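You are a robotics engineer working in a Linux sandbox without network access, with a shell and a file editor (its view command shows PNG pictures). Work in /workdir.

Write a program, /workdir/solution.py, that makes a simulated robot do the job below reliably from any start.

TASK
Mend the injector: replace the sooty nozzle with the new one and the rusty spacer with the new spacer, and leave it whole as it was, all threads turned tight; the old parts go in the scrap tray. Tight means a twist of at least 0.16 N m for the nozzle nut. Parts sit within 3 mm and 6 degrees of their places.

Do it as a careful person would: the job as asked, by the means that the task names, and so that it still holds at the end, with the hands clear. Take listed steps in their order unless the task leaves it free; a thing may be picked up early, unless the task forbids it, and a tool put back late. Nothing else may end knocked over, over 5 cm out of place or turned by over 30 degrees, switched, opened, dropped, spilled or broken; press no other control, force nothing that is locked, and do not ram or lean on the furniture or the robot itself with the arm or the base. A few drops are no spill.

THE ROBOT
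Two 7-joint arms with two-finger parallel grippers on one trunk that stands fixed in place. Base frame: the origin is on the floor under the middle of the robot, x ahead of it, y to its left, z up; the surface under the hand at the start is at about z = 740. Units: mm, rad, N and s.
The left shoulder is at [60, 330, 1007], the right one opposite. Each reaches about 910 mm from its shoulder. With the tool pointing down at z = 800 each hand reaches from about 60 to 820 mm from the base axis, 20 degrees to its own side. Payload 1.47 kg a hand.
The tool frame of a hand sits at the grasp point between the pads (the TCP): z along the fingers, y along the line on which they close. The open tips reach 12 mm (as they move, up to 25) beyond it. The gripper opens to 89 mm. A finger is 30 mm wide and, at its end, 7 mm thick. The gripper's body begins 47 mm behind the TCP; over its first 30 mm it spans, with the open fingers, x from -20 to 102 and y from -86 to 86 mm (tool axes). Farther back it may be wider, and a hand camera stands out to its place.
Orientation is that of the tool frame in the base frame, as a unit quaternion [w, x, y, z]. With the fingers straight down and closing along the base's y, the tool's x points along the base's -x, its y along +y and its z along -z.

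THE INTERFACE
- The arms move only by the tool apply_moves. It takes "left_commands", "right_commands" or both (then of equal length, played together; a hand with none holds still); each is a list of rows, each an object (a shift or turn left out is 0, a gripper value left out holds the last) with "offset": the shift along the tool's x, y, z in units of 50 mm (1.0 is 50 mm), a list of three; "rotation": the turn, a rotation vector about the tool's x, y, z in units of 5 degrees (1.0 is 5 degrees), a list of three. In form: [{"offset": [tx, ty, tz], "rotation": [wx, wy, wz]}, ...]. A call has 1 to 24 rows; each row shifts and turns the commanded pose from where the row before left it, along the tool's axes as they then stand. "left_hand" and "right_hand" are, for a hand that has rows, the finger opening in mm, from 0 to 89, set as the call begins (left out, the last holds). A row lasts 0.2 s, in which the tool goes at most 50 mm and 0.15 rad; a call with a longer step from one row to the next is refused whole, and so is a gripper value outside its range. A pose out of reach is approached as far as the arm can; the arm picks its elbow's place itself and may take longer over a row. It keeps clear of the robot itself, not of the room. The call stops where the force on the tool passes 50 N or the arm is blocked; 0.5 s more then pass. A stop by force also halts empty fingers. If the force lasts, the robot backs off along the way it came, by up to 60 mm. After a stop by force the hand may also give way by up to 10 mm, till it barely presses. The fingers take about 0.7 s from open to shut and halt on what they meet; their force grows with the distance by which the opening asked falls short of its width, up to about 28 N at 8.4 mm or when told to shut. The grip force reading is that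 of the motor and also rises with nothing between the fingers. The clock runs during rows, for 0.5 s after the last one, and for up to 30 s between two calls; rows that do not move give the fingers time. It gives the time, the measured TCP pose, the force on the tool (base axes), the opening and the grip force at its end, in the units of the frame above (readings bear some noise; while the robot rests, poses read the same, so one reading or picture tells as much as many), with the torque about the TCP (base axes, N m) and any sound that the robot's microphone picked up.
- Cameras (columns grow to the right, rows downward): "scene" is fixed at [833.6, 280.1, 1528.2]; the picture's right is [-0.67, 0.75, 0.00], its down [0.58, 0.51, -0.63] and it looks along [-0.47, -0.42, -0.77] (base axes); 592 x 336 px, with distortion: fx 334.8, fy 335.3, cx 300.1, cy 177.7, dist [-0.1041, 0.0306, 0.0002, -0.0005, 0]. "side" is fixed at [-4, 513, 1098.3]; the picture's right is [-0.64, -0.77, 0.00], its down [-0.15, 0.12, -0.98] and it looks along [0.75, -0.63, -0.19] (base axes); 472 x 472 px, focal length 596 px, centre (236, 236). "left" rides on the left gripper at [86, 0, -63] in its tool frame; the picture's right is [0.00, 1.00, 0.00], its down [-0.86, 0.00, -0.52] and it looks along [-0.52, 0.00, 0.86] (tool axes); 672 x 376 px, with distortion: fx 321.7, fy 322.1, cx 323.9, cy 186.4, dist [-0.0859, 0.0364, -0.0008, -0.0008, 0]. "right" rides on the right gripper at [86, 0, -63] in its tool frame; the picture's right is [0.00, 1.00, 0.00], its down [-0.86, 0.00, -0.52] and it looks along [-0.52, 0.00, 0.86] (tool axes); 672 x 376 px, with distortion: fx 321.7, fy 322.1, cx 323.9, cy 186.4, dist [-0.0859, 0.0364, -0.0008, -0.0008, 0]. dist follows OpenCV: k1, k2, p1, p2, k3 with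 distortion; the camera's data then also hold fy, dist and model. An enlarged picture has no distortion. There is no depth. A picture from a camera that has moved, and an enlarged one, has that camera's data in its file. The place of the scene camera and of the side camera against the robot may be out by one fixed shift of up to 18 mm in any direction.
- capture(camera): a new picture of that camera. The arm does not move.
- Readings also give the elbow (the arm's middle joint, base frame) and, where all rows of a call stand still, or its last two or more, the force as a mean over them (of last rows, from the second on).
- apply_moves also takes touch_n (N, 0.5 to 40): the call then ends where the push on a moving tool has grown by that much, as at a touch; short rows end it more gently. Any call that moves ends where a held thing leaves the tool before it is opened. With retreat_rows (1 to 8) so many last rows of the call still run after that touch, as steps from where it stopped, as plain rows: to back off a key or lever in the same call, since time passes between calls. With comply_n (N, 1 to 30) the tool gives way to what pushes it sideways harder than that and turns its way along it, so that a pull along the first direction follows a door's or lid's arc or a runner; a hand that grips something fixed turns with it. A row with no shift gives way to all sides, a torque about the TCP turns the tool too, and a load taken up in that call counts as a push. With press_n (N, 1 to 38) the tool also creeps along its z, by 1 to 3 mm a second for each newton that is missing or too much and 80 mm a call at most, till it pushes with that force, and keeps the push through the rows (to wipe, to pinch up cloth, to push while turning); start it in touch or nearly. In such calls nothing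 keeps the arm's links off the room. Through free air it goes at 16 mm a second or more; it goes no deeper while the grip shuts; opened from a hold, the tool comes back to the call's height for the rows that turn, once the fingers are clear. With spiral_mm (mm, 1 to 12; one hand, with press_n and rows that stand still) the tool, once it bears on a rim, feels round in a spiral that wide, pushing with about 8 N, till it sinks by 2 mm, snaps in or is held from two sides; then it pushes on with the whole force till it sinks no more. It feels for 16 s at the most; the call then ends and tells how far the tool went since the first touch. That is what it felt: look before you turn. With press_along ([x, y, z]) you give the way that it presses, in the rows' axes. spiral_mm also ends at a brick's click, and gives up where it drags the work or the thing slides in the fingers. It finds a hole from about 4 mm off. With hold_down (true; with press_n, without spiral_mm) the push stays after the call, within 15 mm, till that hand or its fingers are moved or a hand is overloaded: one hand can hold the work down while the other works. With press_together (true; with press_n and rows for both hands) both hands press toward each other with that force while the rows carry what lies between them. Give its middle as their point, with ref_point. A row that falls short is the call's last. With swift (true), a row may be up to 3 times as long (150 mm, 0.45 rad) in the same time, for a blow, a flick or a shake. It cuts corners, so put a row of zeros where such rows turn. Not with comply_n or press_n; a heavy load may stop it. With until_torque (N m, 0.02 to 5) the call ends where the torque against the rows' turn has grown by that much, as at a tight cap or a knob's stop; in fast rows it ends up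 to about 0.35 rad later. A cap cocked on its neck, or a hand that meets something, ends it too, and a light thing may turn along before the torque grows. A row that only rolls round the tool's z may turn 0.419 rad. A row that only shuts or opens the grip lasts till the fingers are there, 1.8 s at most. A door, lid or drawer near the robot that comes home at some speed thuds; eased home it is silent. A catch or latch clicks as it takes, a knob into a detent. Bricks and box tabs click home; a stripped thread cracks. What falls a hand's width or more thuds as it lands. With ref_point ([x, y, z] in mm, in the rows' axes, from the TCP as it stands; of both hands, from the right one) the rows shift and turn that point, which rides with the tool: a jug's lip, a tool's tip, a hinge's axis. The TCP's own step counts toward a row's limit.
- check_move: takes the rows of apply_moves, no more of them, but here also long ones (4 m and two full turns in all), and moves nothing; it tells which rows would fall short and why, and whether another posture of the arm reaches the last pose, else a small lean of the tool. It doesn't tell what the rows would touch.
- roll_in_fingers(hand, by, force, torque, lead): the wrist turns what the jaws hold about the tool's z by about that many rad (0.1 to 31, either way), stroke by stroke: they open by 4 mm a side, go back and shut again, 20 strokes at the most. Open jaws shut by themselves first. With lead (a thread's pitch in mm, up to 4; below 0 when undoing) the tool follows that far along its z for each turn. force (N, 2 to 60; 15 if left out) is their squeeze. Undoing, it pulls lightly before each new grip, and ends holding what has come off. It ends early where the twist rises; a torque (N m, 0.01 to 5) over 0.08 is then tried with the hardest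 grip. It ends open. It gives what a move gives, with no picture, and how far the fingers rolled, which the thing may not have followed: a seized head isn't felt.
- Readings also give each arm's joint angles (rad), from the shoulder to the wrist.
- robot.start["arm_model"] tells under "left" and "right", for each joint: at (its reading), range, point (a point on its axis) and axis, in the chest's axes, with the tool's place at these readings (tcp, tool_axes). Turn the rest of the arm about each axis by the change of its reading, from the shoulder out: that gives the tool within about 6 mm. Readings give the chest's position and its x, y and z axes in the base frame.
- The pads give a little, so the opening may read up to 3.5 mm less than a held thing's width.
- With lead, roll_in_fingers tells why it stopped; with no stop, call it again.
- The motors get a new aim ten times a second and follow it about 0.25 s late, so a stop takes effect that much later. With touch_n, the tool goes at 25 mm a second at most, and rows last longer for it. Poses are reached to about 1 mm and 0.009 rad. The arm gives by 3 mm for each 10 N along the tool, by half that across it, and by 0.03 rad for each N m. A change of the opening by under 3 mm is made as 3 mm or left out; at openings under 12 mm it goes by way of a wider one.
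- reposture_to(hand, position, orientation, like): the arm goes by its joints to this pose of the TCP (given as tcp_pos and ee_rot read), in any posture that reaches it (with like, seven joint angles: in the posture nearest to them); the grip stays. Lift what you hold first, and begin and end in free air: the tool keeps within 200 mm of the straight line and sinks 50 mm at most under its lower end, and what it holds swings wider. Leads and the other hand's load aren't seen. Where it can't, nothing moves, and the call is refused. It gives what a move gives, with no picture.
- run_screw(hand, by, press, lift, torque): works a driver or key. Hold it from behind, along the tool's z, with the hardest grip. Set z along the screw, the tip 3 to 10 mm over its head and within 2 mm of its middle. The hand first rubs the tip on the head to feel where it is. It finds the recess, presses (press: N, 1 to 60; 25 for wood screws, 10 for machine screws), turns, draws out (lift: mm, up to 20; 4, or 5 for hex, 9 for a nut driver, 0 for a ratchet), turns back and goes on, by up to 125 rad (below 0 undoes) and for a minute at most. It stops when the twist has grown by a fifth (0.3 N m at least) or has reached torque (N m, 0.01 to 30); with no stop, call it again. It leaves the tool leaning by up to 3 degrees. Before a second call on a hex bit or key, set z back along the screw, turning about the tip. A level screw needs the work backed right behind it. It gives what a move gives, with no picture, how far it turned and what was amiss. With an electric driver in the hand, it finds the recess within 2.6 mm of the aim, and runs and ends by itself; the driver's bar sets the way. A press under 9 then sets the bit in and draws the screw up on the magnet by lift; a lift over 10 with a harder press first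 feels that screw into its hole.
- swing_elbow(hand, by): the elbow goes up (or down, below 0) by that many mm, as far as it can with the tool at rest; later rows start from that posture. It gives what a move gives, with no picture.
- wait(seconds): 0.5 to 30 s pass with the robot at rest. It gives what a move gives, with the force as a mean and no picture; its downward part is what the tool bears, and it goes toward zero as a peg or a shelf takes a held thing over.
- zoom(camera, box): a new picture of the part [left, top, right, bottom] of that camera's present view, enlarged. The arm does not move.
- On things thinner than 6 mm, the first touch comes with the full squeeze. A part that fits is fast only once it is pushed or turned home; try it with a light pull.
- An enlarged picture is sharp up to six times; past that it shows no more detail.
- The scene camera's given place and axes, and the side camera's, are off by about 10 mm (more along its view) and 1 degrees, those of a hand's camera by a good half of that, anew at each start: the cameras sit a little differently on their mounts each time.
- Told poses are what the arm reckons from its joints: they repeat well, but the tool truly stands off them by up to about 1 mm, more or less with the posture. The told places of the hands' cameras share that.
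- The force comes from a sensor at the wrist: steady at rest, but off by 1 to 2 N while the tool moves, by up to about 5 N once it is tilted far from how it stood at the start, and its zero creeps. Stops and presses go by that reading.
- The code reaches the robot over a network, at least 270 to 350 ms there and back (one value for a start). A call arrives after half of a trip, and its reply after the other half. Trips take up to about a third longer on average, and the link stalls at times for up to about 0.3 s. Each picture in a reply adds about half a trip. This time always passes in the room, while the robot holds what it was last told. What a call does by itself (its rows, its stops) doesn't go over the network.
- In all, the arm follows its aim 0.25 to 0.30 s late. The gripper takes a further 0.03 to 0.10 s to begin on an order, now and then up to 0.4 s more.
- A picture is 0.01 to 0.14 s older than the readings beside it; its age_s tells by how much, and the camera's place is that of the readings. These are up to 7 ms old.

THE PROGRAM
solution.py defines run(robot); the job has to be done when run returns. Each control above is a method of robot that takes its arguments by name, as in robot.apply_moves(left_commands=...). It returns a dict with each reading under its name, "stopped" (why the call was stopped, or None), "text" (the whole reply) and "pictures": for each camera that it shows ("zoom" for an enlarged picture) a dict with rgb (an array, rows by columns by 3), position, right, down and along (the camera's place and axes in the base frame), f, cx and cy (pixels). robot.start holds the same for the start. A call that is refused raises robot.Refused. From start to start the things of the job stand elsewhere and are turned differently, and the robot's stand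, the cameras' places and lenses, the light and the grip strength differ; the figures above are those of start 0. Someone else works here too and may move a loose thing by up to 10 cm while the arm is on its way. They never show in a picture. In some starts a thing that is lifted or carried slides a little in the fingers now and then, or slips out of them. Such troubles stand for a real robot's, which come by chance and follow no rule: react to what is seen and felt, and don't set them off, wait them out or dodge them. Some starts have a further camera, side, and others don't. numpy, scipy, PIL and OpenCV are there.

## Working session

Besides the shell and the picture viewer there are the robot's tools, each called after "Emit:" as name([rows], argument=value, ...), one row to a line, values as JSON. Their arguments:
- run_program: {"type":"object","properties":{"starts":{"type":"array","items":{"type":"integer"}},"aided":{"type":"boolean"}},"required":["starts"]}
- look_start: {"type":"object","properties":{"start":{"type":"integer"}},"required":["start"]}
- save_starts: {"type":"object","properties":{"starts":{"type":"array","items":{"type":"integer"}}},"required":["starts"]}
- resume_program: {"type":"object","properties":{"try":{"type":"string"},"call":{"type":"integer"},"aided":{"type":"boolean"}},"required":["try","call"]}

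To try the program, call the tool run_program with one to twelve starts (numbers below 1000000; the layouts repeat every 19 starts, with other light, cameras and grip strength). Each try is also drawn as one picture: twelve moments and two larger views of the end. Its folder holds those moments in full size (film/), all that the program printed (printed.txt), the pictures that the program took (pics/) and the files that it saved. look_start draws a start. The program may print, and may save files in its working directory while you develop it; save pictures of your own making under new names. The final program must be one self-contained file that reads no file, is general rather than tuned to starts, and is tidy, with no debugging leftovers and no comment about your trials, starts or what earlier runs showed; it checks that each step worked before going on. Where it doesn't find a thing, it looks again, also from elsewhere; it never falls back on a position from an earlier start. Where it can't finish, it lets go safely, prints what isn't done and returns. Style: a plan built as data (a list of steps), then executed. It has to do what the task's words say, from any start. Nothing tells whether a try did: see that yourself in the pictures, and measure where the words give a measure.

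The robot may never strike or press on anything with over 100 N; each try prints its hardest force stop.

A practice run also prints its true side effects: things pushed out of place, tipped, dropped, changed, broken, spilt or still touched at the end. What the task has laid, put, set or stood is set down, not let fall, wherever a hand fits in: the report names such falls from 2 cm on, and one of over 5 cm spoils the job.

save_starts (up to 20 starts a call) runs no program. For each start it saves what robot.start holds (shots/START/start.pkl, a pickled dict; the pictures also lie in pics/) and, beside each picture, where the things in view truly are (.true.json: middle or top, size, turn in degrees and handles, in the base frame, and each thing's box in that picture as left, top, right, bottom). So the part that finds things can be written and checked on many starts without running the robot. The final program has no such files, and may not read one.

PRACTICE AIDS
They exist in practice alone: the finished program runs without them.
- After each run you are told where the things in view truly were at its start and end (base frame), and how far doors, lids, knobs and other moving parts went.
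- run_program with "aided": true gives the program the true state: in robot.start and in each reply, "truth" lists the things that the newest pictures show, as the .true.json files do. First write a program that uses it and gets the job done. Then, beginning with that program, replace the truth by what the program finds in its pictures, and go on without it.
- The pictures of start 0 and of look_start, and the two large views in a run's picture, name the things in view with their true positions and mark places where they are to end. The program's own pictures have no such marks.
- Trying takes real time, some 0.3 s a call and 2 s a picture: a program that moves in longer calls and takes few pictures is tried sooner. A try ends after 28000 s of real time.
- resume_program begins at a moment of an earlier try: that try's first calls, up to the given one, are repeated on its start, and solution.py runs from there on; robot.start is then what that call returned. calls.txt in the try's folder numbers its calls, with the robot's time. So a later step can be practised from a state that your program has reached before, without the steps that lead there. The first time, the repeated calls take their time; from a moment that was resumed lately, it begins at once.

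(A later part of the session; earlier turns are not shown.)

```bash
cd /workdir; cat runs/014_start2/dev.txt | cut -c1-230 | grep -v "reposture_to\|zoom" | head -330
```

```text
[0 0s] STEP the injector found
[1 2s]          l repos {} [332.7, 249.6, 1126.8] F [0.0, 0.1, 0.1] o 88.8 elb 369.1 []
[2 3s]          l repos {} [299.3, 360.4, 1130.4] F [-0.3, -0.5, 0.1] o 88.8 elb 318.9 []
[3 5s]          r apply {'right_hand': 0} [362.2, -148.6, 1102.8] F [-0.1, -0.1, -0.2] o 0.0 elb -375.0 []
[4 9s]          r repos {} [362.2, -148.9, 1102.2] F [-0.1, 0.2, 0.2] o 0.0 elb -310.9 []
[5 11s]          r repos {} [387.0, -80.9, 1111.8] F [-0.2, 0.0, -0.4] o 0.0 elb -297.0 []
[7 11s]     fit injector 0.78 [436.79 -29.63 867.5 ] [0. 0. 1.] 
[7 11s]       colour brass 0.10 steel 0.64 soot 0.00 rust 0.00 tray 0.00 [ 0.6  -0.23 -0.28] p85 0.61
[8 14s]          r repos {} [517.4, -80.7, 1111.6] F [-0.2, -0.2, -0.3] o 0.0 elb -302.9 []
[10 14s]     fit injector 0.03 [712.74 311.8  861.19] [0. 0. 1.] 
[11 16s]          r repos {} [451.5, 19.6, 1111.3] F [-0.3, 0.2, 0.4] o 0.0 elb -293.0 []
[12 18s]          r repos {} [386.9, 120.1, 1112.2] F [-0.3, -0.1, 0.1] o 0.0 elb -269.9 []
[14 18s]     fit injector 0.63 [435.69 -31.01 871.5 ] [0. 0. 1.] 
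[14 18s]       colour brass 0.80 steel 0.07 soot 0.12 rust 0.00 tray 0.00 [-0.55  0.04  0.47] p85 0.13
[14 18s] STEP the left camera calibrated
[15 21s]          r repos {} [404.3, -20.7, 1118.6] F [0.3, -0.1, 0.2] o 0.0 elb -296.0 []
[16 23s]          r repos {} [422.3, -161.2, 1124.5] F [-0.2, 0.1, 0.1] o 0.0 elb -313.0 []
[17 24s]          r repos {} [440.1, -302.1, 1130.6] F [-0.3, -0.6, 0.3] o 0.0 elb -325.8 []
[18 26s]          l apply {'left_hand': 60} [300.0, 359.8, 1130.4] F [-0.4, 0.0, 0.4] o 59.9 elb 318.9 []
[19 28s]          l repos {} [341.4, 229.4, 1100.7] F [-0.4, 0.2, 0.3] o 59.9 elb 380.0 []
[20 30s]          l repos {} [382.3, 98.7, 1071.2] F [-0.1, -0.4, 0.6] o 59.9 elb 395.0 []
[21 33s]          l repos {} [423.9, -32.0, 1041.1] F [-0.2, -0.5, 0.0] o 59.9 elb 313.1 []
[23 36s]          l repos {} [436.2, -30.7, 1029.6] F [-0.3, -0.4, 0.0] o 59.9 elb 265.0 []
[24 36s]     fit calib 0.63 [425.65 -26.97 854.63] [0. 0. 1.] 
[25 38s]          l repos {} [435.8, -31.1, 1001.8] F [0.1, -0.5, 0.3] o 59.9 elb 264.0 []
[26 40s]          l apply {} [435.3, -30.9, 949.6] F [-0.7, -0.1, -0.3] o 59.9 elb 258.2 []
[27 40s]     fit calib 0.66 [426.16 -27.15 853.32] [0. 0. 1.] 
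[28 42s]          l apply {} [435.4, -30.8, 970.1] F [-0.1, 0.0, 0.2] o 59.9 elb 260.8 []
[29 44s]          l apply {} [435.4, -31.0, 1001.4] F [-0.4, -0.3, -0.3] o 59.9 elb 265.1 []
[30 46s]          l repos {} [435.5, -31.2, 1001.4] F [-0.1, -0.4, 0.1] o 59.9 elb 265.1 []
[31 48s]          l apply {} [435.4, -30.9, 949.9] F [-0.2, 0.0, 0.5] o 59.9 elb 258.9 []
[32 48s]     fit calib 0.66 [428.31 -32.77 853.26] [0. 0. 1.] 
[33 51s]          l apply {} [435.5, -31.0, 969.8] F [-0.4, -0.3, 0.5] o 59.9 elb 262.1 []
[34 52s]          l apply {} [435.4, -30.8, 1002.0] F [-0.5, -0.3, 0.2] o 59.9 elb 264.9 []
[35 55s]          l repos {} [435.4, -31.2, 1002.2] F [0.2, -0.1, -0.1] o 59.9 elb 266.0 []
[36 57s]          l apply {} [435.6, -31.4, 949.3] F [0.0, -0.3, 0.1] o 59.9 elb 259.7 []
[37 57s]     fit calib 0.69 [422.3  -34.84 854.09] [0. 0. 1.] 
[38 59s]          l apply {} [435.9, -31.2, 969.1] F [-0.3, -0.3, 0.2] o 59.9 elb 262.0 []
[39 60s]          l apply {} [435.4, -31.4, 1001.1] F [-0.2, -0.1, 0.3] o 59.9 elb 265.9 []
[40 63s]          l repos {} [435.7, -31.3, 1002.4] F [0.1, -0.2, 0.5] o 59.9 elb 266.1 []
[41 65s]          l apply {} [435.3, -31.2, 949.9] F [-0.3, -0.5, -0.1] o 59.9 elb 260.1 []
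[42 65s]     fit calib 0.63 [421.67 -28.16 852.78] [0. 0. 1.] 
[43 68s]          l apply {} [435.5, -31.3, 970.4] F [0.0, -0.1, 0.0] o 59.9 elb 262.9 []
[44 69s]          l apply {} [435.6, -31.4, 1002.0] F [-0.2, 0.0, 0.0] o 59.9 elb 266.1 []
[45 70s]          l repos {} [435.7, -31.4, 1030.1] F [-0.3, 0.1, 0.8] o 59.9 elb 268.0 []
[46 70s]     fit calib 0.70 [421.27 -29.04 853.8 ] [0. 0. 1.] 
[46 70s]    mount [-3.35  7.79 -5.16] [-0.12 -0.35 -0.26] [424.64 -30.92] 740.0 rms 0.48
[47 74s]          l repos {} [425.2, -30.9, 1001.8] F [-0.1, -0.1, 0.5] o 59.9 elb 267.9 []
[48 76s]          l apply {} [424.8, -31.1, 950.3] F [-0.5, -0.4, 0.2] o 59.9 elb 262.2 []
[49 78s]          l apply {'left_hand': 22} [424.6, -30.9, 949.8] F [-0.3, -0.4, -0.1] o 22.1 elb 262.2 []
[50 80s]          l apply {'touch_n': 4} [424.8, -31.1, 911.5] F [-0.5, -0.3, 0.5] o 22.1 elb 253.9 []
[51 83s]          l apply {'touch_n': 3} [424.6, -31.0, 900.0] F [-0.9, 0.2, 0.6] o 22.1 elb 250.9 ["stopped in row 10 (left hand): the force on the tool changed by as much as was asked; the commanded pose now lies on the row's li
[52 85s]          l apply {} [424.7, -30.8, 919.7] F [-0.1, -0.3, -0.1] o 22.1 elb 255.9 []
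[53 87s]          l apply {} [424.2, -30.7, 1001.5] F [-0.5, -0.5, -0.1] o 22.1 elb 268.9 []
[53 87s]    mount [-3.35  8.05 -5.59] [-0.12 -0.35 -0.26] [424.64 -30.92] 740.5 rms 0.48
[53 87s] STEP the right camera calibrated
[54 89s]          l repos {} [382.7, 99.0, 1044.6] F [-0.5, -0.3, 0.1] o 22.1 elb 349.0 []
[55 92s]          l repos {} [341.5, 228.4, 1087.2] F [-0.2, -0.5, 0.3] o 22.1 elb 370.2 []
[56 93s]          l repos {} [299.8, 359.1, 1129.9] F [-0.2, -0.4, 0.1] o 22.1 elb 308.9 []
[57 95s]          r apply {'right_hand': 60} [439.7, -301.0, 1130.1] F [0.0, -0.1, 0.0] o 59.9 elb -326.2 []
[58 98s]          r repos {} [437.9, -165.3, 1080.1] F [-0.4, -0.2, -0.1] o 59.9 elb -313.0 []
[59 100s]          r repos {} [435.6, -30.3, 1030.3] F [-0.4, -0.2, 0.2] o 59.9 elb -296.1 []
[60 100s]     fit calib 0.71 [410.39 -32.34 867.74] [0. 0. 1.] 
[61 102s]          r repos {} [435.7, -30.8, 1001.7] F [-0.3, 0.2, -0.1] o 59.9 elb -295.1 []
[62 104s]          r apply {} [435.6, -30.9, 949.8] F [-0.1, -0.2, 0.2] o 59.9 elb -290.0 []
[63 104s]     fit calib 0.40 [410.3  -32.68 867.31] [0. 0. 1.] 
[64 106s]          r apply {} [435.5, -31.1, 969.8] F [-0.4, -0.2, -0.1] o 59.9 elb -292.1 []
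[65 107s]          r apply {} [435.3, -31.2, 1001.6] F [0.1, 0.0, -0.3] o 59.9 elb -295.0 []
[66 110s]          r repos {} [435.8, -31.4, 1001.9] F [0.1, -0.1, 0.0] o 59.9 elb -295.0 []
[67 112s]          r apply {} [435.2, -31.2, 949.3] F [-0.2, -0.1, 0.0] o 59.9 elb -290.0 []
[68 112s]     fit calib 0.67 [424.81 -16.84 866.19] [0. 0. 1.] 
[69 114s]          r apply {} [435.8, -30.6, 969.3] F [-0.2, -0.1, -0.2] o 59.9 elb -292.1 []
[70 116s]          r apply {} [435.6, -30.9, 1002.5] F [-0.3, -0.2, -0.2] o 59.9 elb -295.0 []
[71 119s]          r repos {} [435.7, -31.0, 1002.1] F [-0.2, -0.1, -0.3] o 59.9 elb -296.1 []
[72 120s]          r apply {} [435.5, -31.3, 950.2] F [-0.4, 0.1, 0.1] o 59.9 elb -291.1 []
[73 120s]     fit calib 0.68 [439.37 -31.79 866.23] [0. 0. 1.] 
[74 123s]          r apply {} [435.8, -30.9, 969.7] F [-0.1, -0.1, -0.2] o 59.9 elb -292.9 []
[75 124s]          r apply {} [435.6, -31.4, 1002.6] F [-0.3, 0.1, 0.3] o 59.9 elb -296.0 []
[76 127s]          r repos {} [435.7, -31.1, 1001.6] F [-0.4, 0.0, 0.0] o 59.9 elb -295.0 []
[77 129s]          r apply {} [435.6, -31.4, 950.0] F [0.1, -0.2, 0.2] o 59.9 elb -289.7 []
[78 129s]     fit calib 0.75 [423.2  -44.67 866.33] [0. 0. 1.] 
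[79 131s]          r apply {} [435.5, -31.0, 969.8] F [-0.2, 0.1, 0.1] o 59.9 elb -293.0 []
[80 133s]          r apply {} [435.3, -31.1, 1002.0] F [-0.5, 0.2, -0.3] o 59.9 elb -295.9 []
[81 134s]          r repos {} [435.7, -31.1, 1030.0] F [-0.3, 0.0, 0.0] o 59.9 elb -296.9 []
[82 134s]     fit calib 0.73 [422.63 -45.15 866.34] [0. 0. 1.] 
[82 134s]    mount [ 1.87  8.37 11.02] [0.46 0.17 0.13] [425.35 -30.79] 740.0 rms 0.41
[83 138s]          r repos {} [425.3, -30.9, 1001.9] F [-0.5, 0.1, -0.2] o 59.9 elb -298.0 []
[84 140s]          r apply {} [425.4, -30.8, 949.7] F [0.4, -0.3, -0.1] o 59.9 elb -292.9 []
[85 142s]          r apply {'right_hand': 22} [425.6, -30.8, 949.5] F [0.0, -0.1, -0.2] o 22.1 elb -292.9 []
[86 144s]          r apply {'touch_n': 4} [425.2, -31.1, 911.0] F [-0.5, -0.4, 0.1] o 22.1 elb -287.0 []
[87 147s]          r apply {'touch_n': 3} [425.4, -30.8, 899.8] F [0.0, 0.0, -0.3] o 22.1 elb -285.0 ["stopped in row 10 (right hand): the force on the tool changed by as much as was asked; the commanded pose now lies on the row's
[88 149s]          r apply {} [425.0, -30.8, 920.3] F [-0.2, -0.3, -0.4] o 22.1 elb -289.0 []
[89 151s]          r apply {} [425.1, -31.1, 1001.8] F [-0.1, 0.2, -0.2] o 22.1 elb -298.0 []
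[89 151s]    mount [ 1.87  8.52 10.77] [0.46 0.17 0.13] [425.35 -30.79] 740.3 rms 0.41
[89 151s] STEP the tray and the new parts found
[90 152s]          r apply {'right_hand': 0} [425.1, -30.9, 1001.7] F [-0.2, 0.0, -0.2] o 0.0 elb -298.0 []
[91 154s]          r repos {} [427.6, -182.0, 1042.4] F [-0.1, 0.3, 0.1] o 0.0 elb -307.0 []
[92 154s]     tray [ 455.51 -251.33  744.3 ] (149.40989685058594, 119.49102783203125) 0.05996061861515045
[93 154s]     fit new spacer 0.68 [533.16 137.78 746.3 ] [0. 0. 1.] TRUE [533.0, 142.0, 746.0] 0
[93 154s]     fit new nozzle 0.23 [532.53 144.84 752.3 ] [0.05 1.   0.  ] TRUE [296.0, 152.0, 767.0] 0
[93 154s]       colour brass 0.00 steel 0.60 soot 0.04 rust 0.00 tray 0.00 [ 0.15 -0.14 -0.22] p85 0.20
[94 154s]     fit new spacer 0.38 [288.46 166.77 752.3 ] [-0.88 -0.47  0.  ] TRUE [533.0, 142.0, 746.0] 0
[94 154s]     fit new nozzle 0.80 [298.02 148.32 767.3 ] [0. 0. 1.] TRUE [296.0, 152.0, 767.0] 0
[94 154s]       colour brass 0.00 steel 0.32 soot 0.01 rust 0.00 tray 0.00 [-0.38  0.02  0.03] p85 -0.10
[95 154s]     fit new spacer 0.39 [292.07 160.22 752.3 ] [ 0.43 -0.9   0.  ] TRUE [533.0, 142.0, 746.0] 0
[95 154s]     fit new nozzle 0.21 [281.41 179.02 752.3 ] [-0.49  0.87  0.  ] TRUE [296.0, 152.0, 767.0] 0
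[96 159s]          r repos {} [427.8, -32.4, 1042.0] F [-0.4, -0.1, -0.3] o 0.0 elb -295.0 []
[97 161s]          r repos {} [427.3, 118.3, 1042.5] F [0.1, -0.1, 0.0] o 0.0 elb -256.9 []
[98 161s] STEP the nut taken off
[99 164s]          r repos {} [431.6, -21.0, 1072.4] F [-0.2, -0.1, -0.3] o 0.0 elb -296.0 []
[100 166s]          r repos {} [435.6, -161.3, 1101.0] F [0.1, -0.2, -0.1] o 0.0 elb -313.0 []
[101 168s]          r repos {} [439.6, -301.1, 1130.3] F [0.0, 0.5, 0.0] o 0.0 elb -327.0 []
[102 170s]          l apply {'left_hand': 60} [299.3, 359.3, 1129.9] F [-0.3, -0.5, 0.6] o 59.9 elb 309.0 []
[103 172s]          l repos {} [341.5, 228.9, 1086.9] F [-0.2, -0.2, 0.4] o 59.9 elb 370.1 []
[104 173s]          l repos {} [383.3, 99.1, 1045.0] F [-0.3, -0.2, 0.0] o 59.9 elb 348.0 []
[105 175s]          l repos {} [424.2, -31.6, 1002.0] F [-0.2, -0.3, 0.9] o 59.9 elb 269.1 []
[106 177s]          l apply {} [424.5, -31.0, 950.4] F [-0.3, -0.3, 0.4] o 59.9 elb 262.9 []
[107 177s]     fit on injector: nut 0.50 [423.98 -30.54 847.82] [-0.01  0.02  1.  ] TRUE [425.0, -30.0, 849.0] 0
[107 177s]       colour brass 0.78 steel 0.00 soot 0.18 rust 0.00 tray 0.00 [-0.77  0.1   0.49] p85 -0.16
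[108 179s]          l apply {} [424.3, -30.9, 970.6] F [-0.3, -0.3, 0.0] o 59.9 elb 266.9 []
[109 181s]          l apply {} [424.7, -31.0, 1002.3] F [0.2, -0.1, 0.1] o 59.9 elb 270.1 []
[110 182s]          l repos {} [424.6, -31.0, 1002.3] F [-0.1, 0.0, 0.4] o 59.9 elb 270.1 []
[111 183s]          l apply {'left_hand': np.float64(48.6)} [424.6, -31.0, 1002.3] F [-0.1, 0.0, 0.3] o 48.7 elb 270.1 []
[112 189s]          l apply {'touch_n': 4} [424.5, -31.1, 882.0] F [0.0, 0.0, 0.5] o 48.7 elb 246.0 []
[113 190s]          l apply {'touch_n': 4} [424.8, -31.3, 863.1] F [-0.1, -0.2, 0.5] o 48.7 elb 241.0 []
[114 252s]          l roll_ {'by': -31, 'lead': -1.5, 'force': 40} [425.1, -30.1, 866.5] F [0.0, 0.2, 0.5] o 51.5 elb 238.0 ['fingers rolled: -12.235', 'strokes: 6']
[115 317s]          l roll_ {'by': -31, 'lead': -1.5, 'force': 40} [425.0, -30.4, 870.1] F [0.1, -0.3, 0.4] o 51.5 elb 244.0 ['fingers rolled: -12.566', 'strokes: 5']
[116 335s]          l roll_ {'by': -31, 'lead': -1.5, 'force': 40} [424.5, -28.5, 874.6] F [0.1, -0.4, -1.4] o 33.6 elb 246.9 ['fingers rolled: -3.142', 'strokes: 2', 'stopped: it has come off its thread and is still held']
[117 338s]          l apply {'touch_n': 10} [424.7, -28.4, 895.4] F [-0.4, -0.3, -1.4] o 33.6 elb 253.0 []
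[118 339s]          l apply {} [424.7, -29.3, 917.3] F [0.2, -0.5, -1.5] o 33.6 elb 258.0 []
[119 341s]          l apply {} [424.3, -28.8, 1003.7] F [-0.3, -0.6, -1.6] o 33.6 elb 272.1 []
[120 341s]     fit in hand 0.63 [424.73 -31.63 987.86] [-0.01  0.03  1.  ] 
[120 341s]    in hand: moved [-1.48  0.1  -3.75] axis [ 0.02  0.   -1.  ] score 0.63
[120 341s]    spot [553.35 -22.79 740.3 ] 0 0.0
[121 347s]          l repos {} [555.2, -25.3, 1002.1] F [-0.4, -0.4, -1.7] o 33.6 elb 224.0 []
[122 352s]          l apply {'touch_n': 4} [554.7, -25.0, 884.7] F [-0.5, -0.5, -1.6] o 33.6 elb 216.9 []
[123 357s]          l apply {'touch_n': 4} [554.7, -25.2, 796.7] F [-0.4, -0.4, -1.4] o 33.6 elb 203.1 []
[124 360s]          l apply {'touch_n': 3} [554.8, -25.3, 784.3] F [-0.3, -0.7, -1.2] o 33.6 elb 199.9 ["stopped in row 12 (left hand): the force on the tool changed by as much as was asked; the commanded pose now lies on the row'
[124 360s]    set down nut expected [554.88 -24.89 781.97] got [554.8 -25.3 784.3] True
[125 361s]          l apply {'left_hand': np.float64(48.6)} [555.0, -25.5, 784.4] F [-0.1, -0.8, 0.0] o 48.4 elb 199.9 []
[126 363s]          l apply {} [554.6, -25.0, 804.4] F [-0.1, -0.5, 0.3] o 48.4 elb 204.1 []
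[127 366s]          l apply {} [555.2, -24.5, 1002.9] F [-0.3, -0.1, 0.0] o 48.4 elb 225.9 []
[128 368s]          l repos {} [470.1, 104.3, 1046.0] F [-0.5, -0.1, 0.4] o 48.4 elb 310.2 []
[129 370s]          l repos {} [385.3, 232.0, 1087.8] F [0.3, -0.3, 0.6] o 48.4 elb 353.0 []
[130 371s]          l repos {} [299.6, 359.8, 1129.6] F [0.2, -0.8, 0.0] o 48.4 elb 310.0 []
[131 373s]          r apply {'right_hand': 60} [440.0, -300.4, 1130.0] F [-0.2, -0.2, 0.4] o 59.9 elb -327.0 []
[132 374s]          r repos {} [478.1, -207.8, 1087.3] F [-0.4, -0.3, 0.1] o 59.9 elb -320.0 []
[133 376s]          r repos {} [515.7, -115.1, 1045.1] F [0.0, -0.7, 0.3] o 59.9 elb -297.0 []
[134 377s]          r repos {} [553.2, -22.8, 1002.3] F [0.0, -0.1, 0.2] o 59.9 elb -248.0 []
[135 377s]     fit nut 0.80 [554.98 -25.6  770.15] [0.01 0.   1.  ] TRUE [554.0, -25.0, 765.0] 0
[135 377s]       colour brass 0.91 steel 0.00 soot 0.00 rust 0.01 tray 0.05 [ 0.23 -0.02  0.38] p85 0.40
[135 377s] STEP the sooty nozzle scrapped
[136 379s]          r apply {'right_hand': 60} [553.1, -22.9, 1002.8] F [-0.2, -0.1, 0.0] o 59.9 elb -249.0 []
[137 381s]          r repos {} [424.3, -30.7, 1002.4] F [-0.1, 0.0, 0.3] o 59.9 elb -297.1 []
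[138 383s]          r apply {} [424.9, -30.2, 950.1] F [-0.2, -0.1, 0.0] o 59.9 elb -295.1 []
[139 383s]     fit on injector: sooty nozzle 0.57 [425.61 -30.06 875.51] [0.01 0.02 1.  ] TRUE [425.0, -30.0, 874.0] 0
[139 383s]       colour brass 0.00 steel 0.00 soot 0.95 rust 0.00 tray 0.00 [-1.33 -0.1  -0.19] p85 -1.16
[140 385s]          r apply {} [424.8, -30.8, 970.4] F [-0.1, -0.4, 0.1] o 59.9 elb -295.8 []
[141 386s]          r apply {} [425.5, -31.1, 1002.4] F [-0.3, -0.3, 0.2] o 59.9 elb -297.0 []
< truncated lines 160-179 >
... [-0.3, -0.5, 0.1] o 59.9 elb -321.0 []
[161 429s]     fit sooty nozzle 0.58 [ 487.18 -252.01  771.3 ] [0. 0. 1.] TRUE [487.0, -251.0, 771.0] 0
[161 429s]       colour brass 0.00 steel 0.10 soot 0.78 rust 0.00 tray 0.15 [-1.3  -0.09 -0.22] p85 -1.00
[161 429s] STEP the rusty spacer scrapped
[162 430s]          r apply {'right_hand': 60} [487.9, -250.3, 1002.8] F [-0.2, -0.2, 0.1] o 59.9 elb -321.1 []
[163 433s]          r repos {} [456.5, -141.4, 1002.8] F [-0.3, -0.3, 0.2] o 59.9 elb -309.1 []
[164 434s]          r repos {} [425.9, -31.3, 1001.8] F [-0.1, -0.4, -0.6] o 59.9 elb -297.1 []
[165 436s]          r apply {} [425.2, -31.9, 950.7] F [-0.2, -0.3, 0.1] o 59.9 elb -295.0 []
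[166 436s]     fit on injector: rusty spacer 0.64 [424.88 -31.31 839.97] [0.01 0.01 1.  ] TRUE [425.0, -30.0, 841.0] 0
[166 436s]       colour brass 0.00 steel 0.06 soot 0.05 rust 0.88 tray 0.03 [-0.93  0.23 -0.  ] p85 -0.85
[167 439s]          r apply {} [425.4, -30.4, 970.8] F [-0.2, -0.3, 0.0] o 59.9 elb -295.9 []
[168 440s]          r apply {} [425.2, -30.4, 1002.5] F [-0.4, -0.4, 0.1] o 59.9 elb -298.1 []
[169 442s]          r repos {} [425.1, -30.6, 1002.1] F [-0.3, -0.3, 0.4] o 59.9 elb -298.1 []
[170 443s]          r apply {'right_hand': np.float64(38.0)} [424.3, -31.6, 1002.1] F [-0.2, -0.5, 0.5] o 38.1 elb -297.8 []
[171 449s]          r apply {'touch_n': 4} [425.0, -31.3, 884.6] F [0.0, -0.3, 0.2] o 38.1 elb -290.0 []
[172 450s]          r apply {'touch_n': 4} [424.5, -30.7, 869.4] F [-0.4, -0.7, 0.3] o 38.1 elb -288.0 []
[173 452s]          r apply {'touch_n': 3} [424.8, -31.2, 861.7] F [-0.2, -0.1, 0.5] o 38.1 elb -287.1 []
[174 454s]          r apply {'right_hand': 0} [424.6, -31.0, 861.8] F [-0.6, 0.1, 0.3] o 23.5 elb -287.1 []
[175 455s]          r apply {} [424.7, -31.1, 882.4] F [-0.4, -0.3, -0.2] o 23.5 elb -289.9 []
[176 458s]          r apply {} [424.7, -31.3, 1003.1] F [-0.5, -0.5, -0.3] o 23.5 elb -298.0 []
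[177 460s]          r repos {} [450.3, -138.1, 1003.6] F [-0.3, -0.5, -0.6] o 23.5 elb -311.1 []
[178 461s]          r repos {} [475.1, -246.8, 1003.0] F [0.0, -0.6, -0.3] o 23.5 elb -316.9 []
[179 461s]     tray [ 455.28 -251.25  744.3 ] (120.46894836425781, 149.1094970703125) 89.79135131835938
[180 464s]          r repos {} [423.3, -250.0, 1002.5] F [0.1, -0.2, 0.0] o 23.5 elb -319.9 []
[181 469s]          r apply {'touch_n': 4} [423.3, -250.8, 884.2] F [-0.5, -0.3, -0.2] o 23.5 elb -319.0 []
[182 474s]          r apply {'touch_n': 4} [422.9, -250.7, 786.4] F [0.0, -0.6, -0.2] o 23.5 elb -319.1 []
[183 478s]          r apply {'touch_n': 3} [424.0, -250.8, 770.7] F [-0.3, -0.1, 0.3] o 23.5 elb -319.2 ["stopped in row 14 (right hand): the force on the tool changed by as much as was asked; the commanded pose now lies on the ro
[183 478s]    set down rusty spacer expected [ 423.24 -250.76  772.31] got [ 424.  -250.8  770.7] True
[184 479s]          r apply {'right_hand': np.float64(38.0)} [424.0, -250.8, 770.7] F [-0.4, -0.2, 0.1] o 37.5 elb -319.2 []
[185 481s]          r apply {} [423.5, -250.9, 790.1] F [-0.3, -0.3, 0.2] o 37.5 elb -319.0 []
[186 484s]          r apply {} [425.0, -251.1, 1001.4] F [-0.1, -0.6, -0.1] o 37.5 elb -320.8 []
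[187 486s]          r apply {'right_hand': 60} [424.9, -251.1, 1001.4] F [-0.4, -0.4, 0.0] o 59.6 elb -321.2 []
[188 487s]          r repos {} [424.9, -251.3, 1001.6] F [-0.2, -0.3, 0.3] o 59.6 elb -324.8 []
[189 487s]     fit rusty spacer 0.64 [ 424.68 -251.93  750.3 ] [0. 0. 1.] TRUE [425.0, -251.0, 750.0] 0
[189 487s]       colour brass 0.00 steel 0.01 soot 0.01 rust 0.84 tray 0.22 [-0.7   0.24 -0.01] p85 -0.63
[189 487s] STEP the new spacer fitted
[190 489s]          r repos {} [440.2, -301.0, 1129.8] F [-0.8, -0.3, 0.3] o 59.6 elb -324.9 []
[191 490s]          l apply {'left_hand': 60} [299.6, 359.6, 1130.1] F [-0.4, 0.0, 0.2] o 59.6 elb 311.0 []
[192 492s]          l repos {} [377.5, 285.5, 1086.7] F [0.0, -0.2, -0.1] o 59.6 elb 344.0 []
[193 494s]          l repos {} [454.7, 212.1, 1044.9] F [-0.4, -0.1, 0.2] o 59.6 elb 333.1 []
[194 495s]          l repos {} [532.6, 138.0, 1003.0] F [-0.2, -0.5, 0.8] o 59.6 elb 299.0 []
[195 495s]     fit new spacer 0.72 [533.53 140.42 746.5 ] [0. 0. 1.] TRUE [533.0, 142.0, 746.0] 0
[195 495s]     fit new nozzle 0.22 [535.96 140.24 767.5 ] [0. 0. 1.] TRUE [296.0, 152.0, 767.0] 0
[195 495s]       colour brass 0.00 steel 0.82 soot 0.02 rust 0.00 tray 0.00 [ 0.55 -0.15 -0.28] p85 0.56
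[195 495s]    grip new spacer [533.53 140.42 768.  ] twist 0.20 lean 0.00 room 27
[196 498s]          l repos {} [533.7, 140.2, 1002.3] F [0.0, -0.5, 0.4] o 59.6 elb 300.1 []
[197 500s]          l apply {'left_hand': np.float64(38.0)} [533.8, 140.2, 1002.4] F [-0.1, -0.3, 0.4] o 37.5 elb 300.1 []
[198 506s]          l apply {'touch_n': 5} [533.4, 140.6, 885.0] F [0.1, -0.4, 0.5] o 37.5 elb 290.9 []
[199 509s]          l apply {'touch_n': 5} [533.5, 140.3, 810.8] F [-0.3, -0.5, 0.4] o 37.5 elb 274.9 []
[200 509s]     fit new spacer 0.62 [533.13 140.9  746.5 ] [0. 0. 1.] TRUE [533.0, 142.0, 746.0] 0
[200 509s]     fit new nozzle 0.18 [538.25 139.07 767.5 ] [0. 0. 1.] TRUE [296.0, 152.0, 767.0] 0
[200 509s]       colour brass 0.00 steel 0.64 soot 0.35 rust 0.00 tray 0.00 [-0.51 -0.12 -0.19] p85 -0.22
[201 511s]          l apply {} [532.9, 141.0, 811.2] F [-0.3, -0.4, 0.2] o 37.5 elb 276.1 []
[202 514s]          l apply {'touch_n': 4} [533.0, 140.9, 777.0] F [-0.1, -0.1, 0.0] o 37.5 elb 269.0 []
[203 515s]          l apply {'touch_n': 3} [533.4, 140.6, 769.3] F [-0.1, -0.2, 0.5] o 37.5 elb 268.0 []
[204 517s]          l apply {'left_hand': 0} [533.2, 140.6, 769.0] F [-0.1, -0.2, 0.3] o 24.1 elb 268.0 []
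[205 518s]          l apply {} [533.2, 140.7, 789.4] F [-0.8, -0.4, -0.1] o 0.0 elb 272.1 ['stopped in row 5 (left hand): the held thing left the tool; the commanded pose is now the measured one']
[206 521s]          r wait {'seconds': 2} [440.2, -300.6, 1129.9] F [-0.5, -0.3, 0.2] o 59.6 elb -324.9 []
[207 523s]          l apply {} [533.0, 140.6, 809.6] F [-0.2, -0.1, 0.2] o 0.0 elb 276.0 []
[208 526s]          l apply {} [533.1, 140.2, 1002.8] F [-0.2, -0.3, -0.1] o 0.0 elb 298.8 []
[209 527s]          l apply {'left_hand': 60} [533.2, 140.0, 1002.8] F [-0.1, -0.3, 0.3] o 59.9 elb 298.8 []
[210 528s]          l repos {} [533.7, 140.7, 1002.8] F [-0.3, -0.7, 0.3] o 59.9 elb 298.8 []
[211 528s]     fit new spacer 0.71 [532.61 138.81 746.5 ] [0. 0. 1.] TRUE [532.0, 140.0, 746.0] 0
[211 528s]     fit new nozzle 0.26 [534.97 138.81 767.5 ] [0. 0. 1.] TRUE [296.0, 152.0, 767.0] 0
[211 528s]       colour brass 0.00 steel 0.82 soot 0.02 rust 0.00 tray 0.00 [ 0.55 -0.15 -0.28] p85 0.56
[211 528s]    grip new spacer [532.61 138.81 768.  ] twist 0.20 lean 0.00 room 29
[212 531s]          l repos {} [532.4, 139.2, 1002.9] F [-0.2, -0.5, -0.1] o 59.9 elb 298.8 []
[213 532s]          l apply {'left_hand': np.float64(38.0)} [532.4, 139.2, 1002.9] F [-0.3, -0.5, -0.2] o 38.1 elb 298.8 []
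[214 538s]          l apply {'touch_n': 5} [532.7, 138.4, 884.7] F [-0.1, -0.3, 0.2] o 38.1 elb 288.1 []
[215 542s]          l apply {'touch_n': 5} [532.5, 139.2, 810.9] F [0.1, -0.3, 0.5] o 38.1 elb 277.0 []
[216 542s]     fit new spacer 0.61 [532.65 139.37 746.5 ] [0. 0. 1.] TRUE [532.0, 140.0, 746.0] 0
[216 542s]     fit new nozzle 0.19 [524.21 142.77 752.5 ] [-0.86  0.51  0.  ] TRUE [296.0, 152.0, 767.0] 0
[216 542s]       colour brass 0.00 steel 0.64 soot 0.31 rust 0.00 tray 0.00 [-0.46 -0.11 -0.19] p85 -0.18
[217 544s]          l apply {} [532.5, 139.2, 811.2] F [0.4, -0.2, 0.5] o 38.1 elb 277.8 []
[218 546s]          l apply {'touch_n': 4} [533.0, 138.9, 777.0] F [-0.3, -0.5, 0.8] o 38.1 elb 271.0 []
[219 548s]          l apply {'touch_n': 3} [532.9, 139.4, 769.3] F [0.0, -0.8, 0.1] o 38.1 elb 270.1 []
[220 549s]          l apply {'left_hand': 0} [532.8, 139.5, 769.1] F [-0.3, -0.7, 0.1] o 24.1 elb 269.9 []
[221 551s]          l apply {} [532.5, 139.5, 790.4] F [-0.2, -0.8, 0.0] o 24.1 elb 274.0 []
[222 554s]          l apply {} [532.2, 138.4, 1003.8] F [0.0, -0.2, -0.1] o 24.1 elb 299.0 []
[223 556s]          l repos {} [479.2, 54.8, 1002.7] F [-0.4, -0.5, -0.4] o 24.1 elb 290.1 []
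[224 558s]          l repos {} [425.6, -30.6, 1002.4] F [-0.2, -0.4, -0.2] o 24.1 elb 268.9 []
[225 564s]          l apply {'touch_n': 5} [424.7, -30.9, 897.6] F [0.1, -0.5, -0.4] o 24.1 elb 252.0 []
[226 564s]     fit in hand 0.66 [422.77 -30.24 872.93] [0. 0. 1.] 
[226 564s]    in hand: moved [-1.93  0.64  2.06] axis [ 0. -0. -1.] score 0.66
[226 564s]    align [ 1.87 -0.67  0.  ] [ 0. -0.  0.]
[227 566s]          l apply {} [425.8, -31.6, 897.6] F [0.0, -0.6, -0.4] o 24.1 elb 251.0 []
[228 567s]          l apply {'touch_n': 5} [426.0, -31.8, 893.3] F [-0.4, -0.1, -0.5] o 24.1 elb 249.9 []
[229 567s]     fit in hand 0.65 [423.9  -30.76 868.2 ] [0. 0. 1.] 
[229 567s]    in hand: moved [-0.4  -0.15  0.43] axis [ 0. -0. -1.] score 0.65
[229 567s]    align [ 0.76 -0.16  0.  ] [ 0. -0.  0.]
[230 569s]          l apply {} [427.5, -31.5, 893.1] F [-0.5, -0.1, -0.3] o 24.1 elb 249.0 []
[231 570s]          l apply {'touch_n': 5} [427.4, -31.5, 893.9] F [-0.4, -0.3, 0.1] o 24.1 elb 250.0 []
[232 570s]     fit in hand 0.66 [425.67 -30.5  869.04] [0. 0. 1.] 
[232 570s]    in hand: moved [ 0.31 -0.23 -0.23] axis [ 0. -0. -1.] score 0.66
[232 570s]    align [-1.03 -0.41  0.  ] [ 0. -0.  0.]
[233 572s]          l apply {} [425.9, -32.0, 893.8] F [-0.5, -0.2, 0.2] o 24.1 elb 250.0 []
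[234 573s]          l apply {'touch_n': 5} [425.9, -31.9, 893.8] F [-0.4, -0.3, 0.2] o 24.1 elb 250.0 []
[235 573s]     fit in hand 0.64 [424.07 -30.91 869.11] [0. 0. 1.] 
[235 573s]    in hand: moved [-0.07  0.08 -0.17] axis [ 0. -0. -1.] score 0.64
[235 573s]    align [ 0.58 -0.    0.  ] [ 0. -0.  0.]
[236 575s]          l apply {} [426.9, -32.5, 893.8] F [-0.4, -0.3, -0.1] o 24.1 elb 248.9 []
[237 578s]          l apply {'touch_n': 3} [426.7, -32.3, 883.7] F [-0.5, -0.4, 0.1] o 24.1 elb 246.9 ["stopped in row 9 (left hand): the force on the tool changed by as much as was asked; the commanded pose now lies on the row's 
[237 578s]    lowered to [426.7 -32.3 883.7] over seat 17.5
[238 582s]          l apply {'press_n': 8, 'spiral_mm': 3} [425.7, -30.7, 863.5] F [-0.4, -0.2, 1.5] o 24.1 elb 243.0 ['the left tool went since the first touch: [-1.4, 1.8, -20.3]', 'stopped in row 4 (left hand): it sank and bear
[238 582s]    spiral to [425.7 -30.7 863.5] over seat -2.7
[239 584s]          l apply {'left_hand': np.float64(38.0)} [425.7, -30.7, 863.4] F [-0.1, -0.3, 0.4] o 38.1 elb 243.0 []
[240 585s]          l apply {} [426.1, -31.1, 883.7] F [-0.5, -0.9, 0.2] o 38.1 elb 249.0 []
[241 587s]          l apply {} [426.4, -30.9, 1002.1] F [-0.1, -0.5, 0.1] o 38.1 elb 269.8 []
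[242 589s]          l apply {'left_hand': 60} [425.6, -30.8, 1002.2] F [-0.2, 0.0, 0.5] o 59.9 elb 269.9 []
[243 590s]          l repos {} [424.7, -31.2, 1002.8] F [-0.2, -0.2, 0.1] o 59.9 elb 269.2 []
[244 592s]          l apply {} [424.5, -31.2, 950.4] F [-0.1, -0.3, 0.4] o 59.6 elb 262.9 []
[245 592s]     fit on injector: new spacer 0.61 [424.42 -30.34 839.79] [ 0.02 -0.01  1.  ] TRUE [425.0, -30.0, 841.0] 0
[245 592s]       colour brass 0.00 steel 0.75 soot 0.07 rust 0.00 tray 0.00 [ 0.18 -0.15 -0.23] p85 0.43
[245 592s]    seat error of new spacer [-0.31  0.64 -1.71] tilt 1.1
[245 592s] STEP the new nozzle fitted
[246 594s]          l apply {} [424.6, -31.2, 970.7] F [-0.4, -0.6, 0.6] o 59.9 elb 266.1 []
[247 595s]          l apply {} [424.5, -30.8, 1002.9] F [-0.3, -0.5, -0.2] o 59.9 elb 269.8 []
[248 597s]          l repos {} [382.9, 99.7, 1045.9] F [-0.1, -0.7, 0.3] o 59.9 elb 348.1 []
[249 599s]          l repos {} [341.6, 229.7, 1088.1] F [-0.4, -0.9, 0.8] o 59.9 elb 370.0 []
[250 601s]          l repos {} [300.3, 359.5, 1130.1] F [-0.2, -0.3, 0.6] o 59.9 elb 310.9 []
[251 602s]          r apply {'right_hand': 60} [440.1, -300.7, 1130.1] F [-0.2, -0.5, 0.1] o 59.6 elb -324.9 []
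[252 604s]          r repos {} [404.4, -188.9, 1097.7] F [-0.5, -0.1, -0.1] o 59.6 elb -314.9 []
[253 605s]          r repos {} [369.3, -77.0, 1066.0] F [-0.2, -0.3, -0.2] o 59.6 elb -301.2 []
[254 607s]          r repos {} [333.0, 35.8, 1033.8] F [-0.4, 0.2, -0.2] o 59.6 elb -290.1 []
[255 609s]          r repos {} [298.2, 147.4, 1001.9] F [-0.2, -0.3, -0.2] o 59.6 elb -233.8 []
[256 609s]     fit new spacer 0.40 [296.21 149.45 746.3 ] [0. 0. 1.] TRUE [425.0, -30.0, 841.0] 0
[256 609s]     fit new nozzle 0.60 [297.05 150.66 767.3 ] [0. 0. 1.] TRUE [296.0, 152.0, 767.0] 0
[256 609s]       colour brass 0.00 steel 0.71 soot 0.02 rust 0.00 tray 0.00 [-0.26 -0.11 -0.19] p85 -0.12
[256 609s]    grip new nozzle [297.05 150.66 767.8 ] twist -0.40 lean 0.00 room 21
[257 612s]          r repos {} [298.0, 149.9, 1002.1] F [-0.2, -0.1, 0.1] o 59.6 elb -232.9 []
[258 614s]          r apply {'right_hand': np.float64(38.0)} [297.0, 150.4, 1002.4] F [0.0, -0.3, 0.1] o 37.5 elb -232.9 []
[259 620s]          r apply {'touch_n': 5} [297.0, 150.6, 884.9] F [0.0, 0.0, 0.2] o 37.5 elb -207.1 []
[260 622s]          r apply {'touch_n': 5} [296.9, 150.6, 850.4] F [0.0, 0.0, 0.4] o 37.5 elb -196.0 []
[261 622s]     fit new spacer 0.31 [297.01 136.1  752.3 ] [ 1.   -0.02  0.  ] TRUE [425.0, -30.0, 841.0] 0
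[261 622s]     fit new nozzle 0.67 [297.05 151.36 767.3 ] [0. 0. 1.] TRUE [296.0, 152.0, 767.0] 0
[261 622s]       colour brass 0.00 steel 0.50 soot 0.11 rust 0.00 tray 0.00 [-0.64 -0.07 -0.14] p85 -0.32
[262 624s]          r apply {} [297.6, 151.7, 850.5] F [-0.4, -0.4, 0.3] o 37.5 elb -195.0 []
[263 628s]          r apply {'touch_n': 4} [297.6, 151.4, 775.3] F [0.0, -0.3, 0.4] o 37.5 elb -166.2 []
[264 630s]          r apply {'touch_n': 3} [297.8, 151.1, 767.4] F [-0.1, 0.0, 0.3] o 37.5 elb -163.1 []
[265 631s]          r apply {'right_hand': 0} [297.8, 151.2, 767.4] F [0.0, 0.0, -0.1] o 24.1 elb -163.1 []
[266 632s]          r apply {} [297.8, 151.7, 787.2] F [-0.2, -0.2, -1.1] o 24.1 elb -171.0 []
[267 636s]          r apply {} [296.9, 151.4, 1000.9] F [-0.1, -0.2, -1.1] o 24.1 elb -232.0 []
[268 637s]          r repos {} [361.9, 59.4, 1002.2] F [0.0, -0.4, -0.3] o 24.1 elb -275.8 []
[269 639s]          r repos {} [425.3, -30.9, 1001.7] F [0.0, -0.1, -1.0] o 24.1 elb -298.9 []
[270 644s]          r apply {'touch_n': 5} [425.2, -31.1, 896.4] F [-0.2, 0.0, -0.8] o 24.1 elb -278.1 []
[271 644s]     fit in hand 0.54 [425.2  -31.68 894.78] [0.01 0.01 1.  ] 
[271 644s]    in hand: moved [-0.76  1.22  1.52] axis [ 0.01 -0.   -1.  ] score 0.54
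[271 644s]    align [0.34 1.08 0.  ] [ 0. -0.  0.]
[272 646s]          r apply {} [425.8, -30.1, 896.3] F [-0.4, -0.4, -0.9] o 24.1 elb -277.0 []
[273 648s]          r apply {'touch_n': 5} [425.7, -30.0, 891.6] F [-0.5, -0.2, -0.9] o 24.1 elb -276.2 []
[274 648s]     fit in hand 0.54 [425.88 -30.53 889.61] [0.01 0.01 1.  ] 
[274 648s]    in hand: moved [0.19 0.07 0.37] axis [ 0.01 -0.   -1.  ] score 0.54
```

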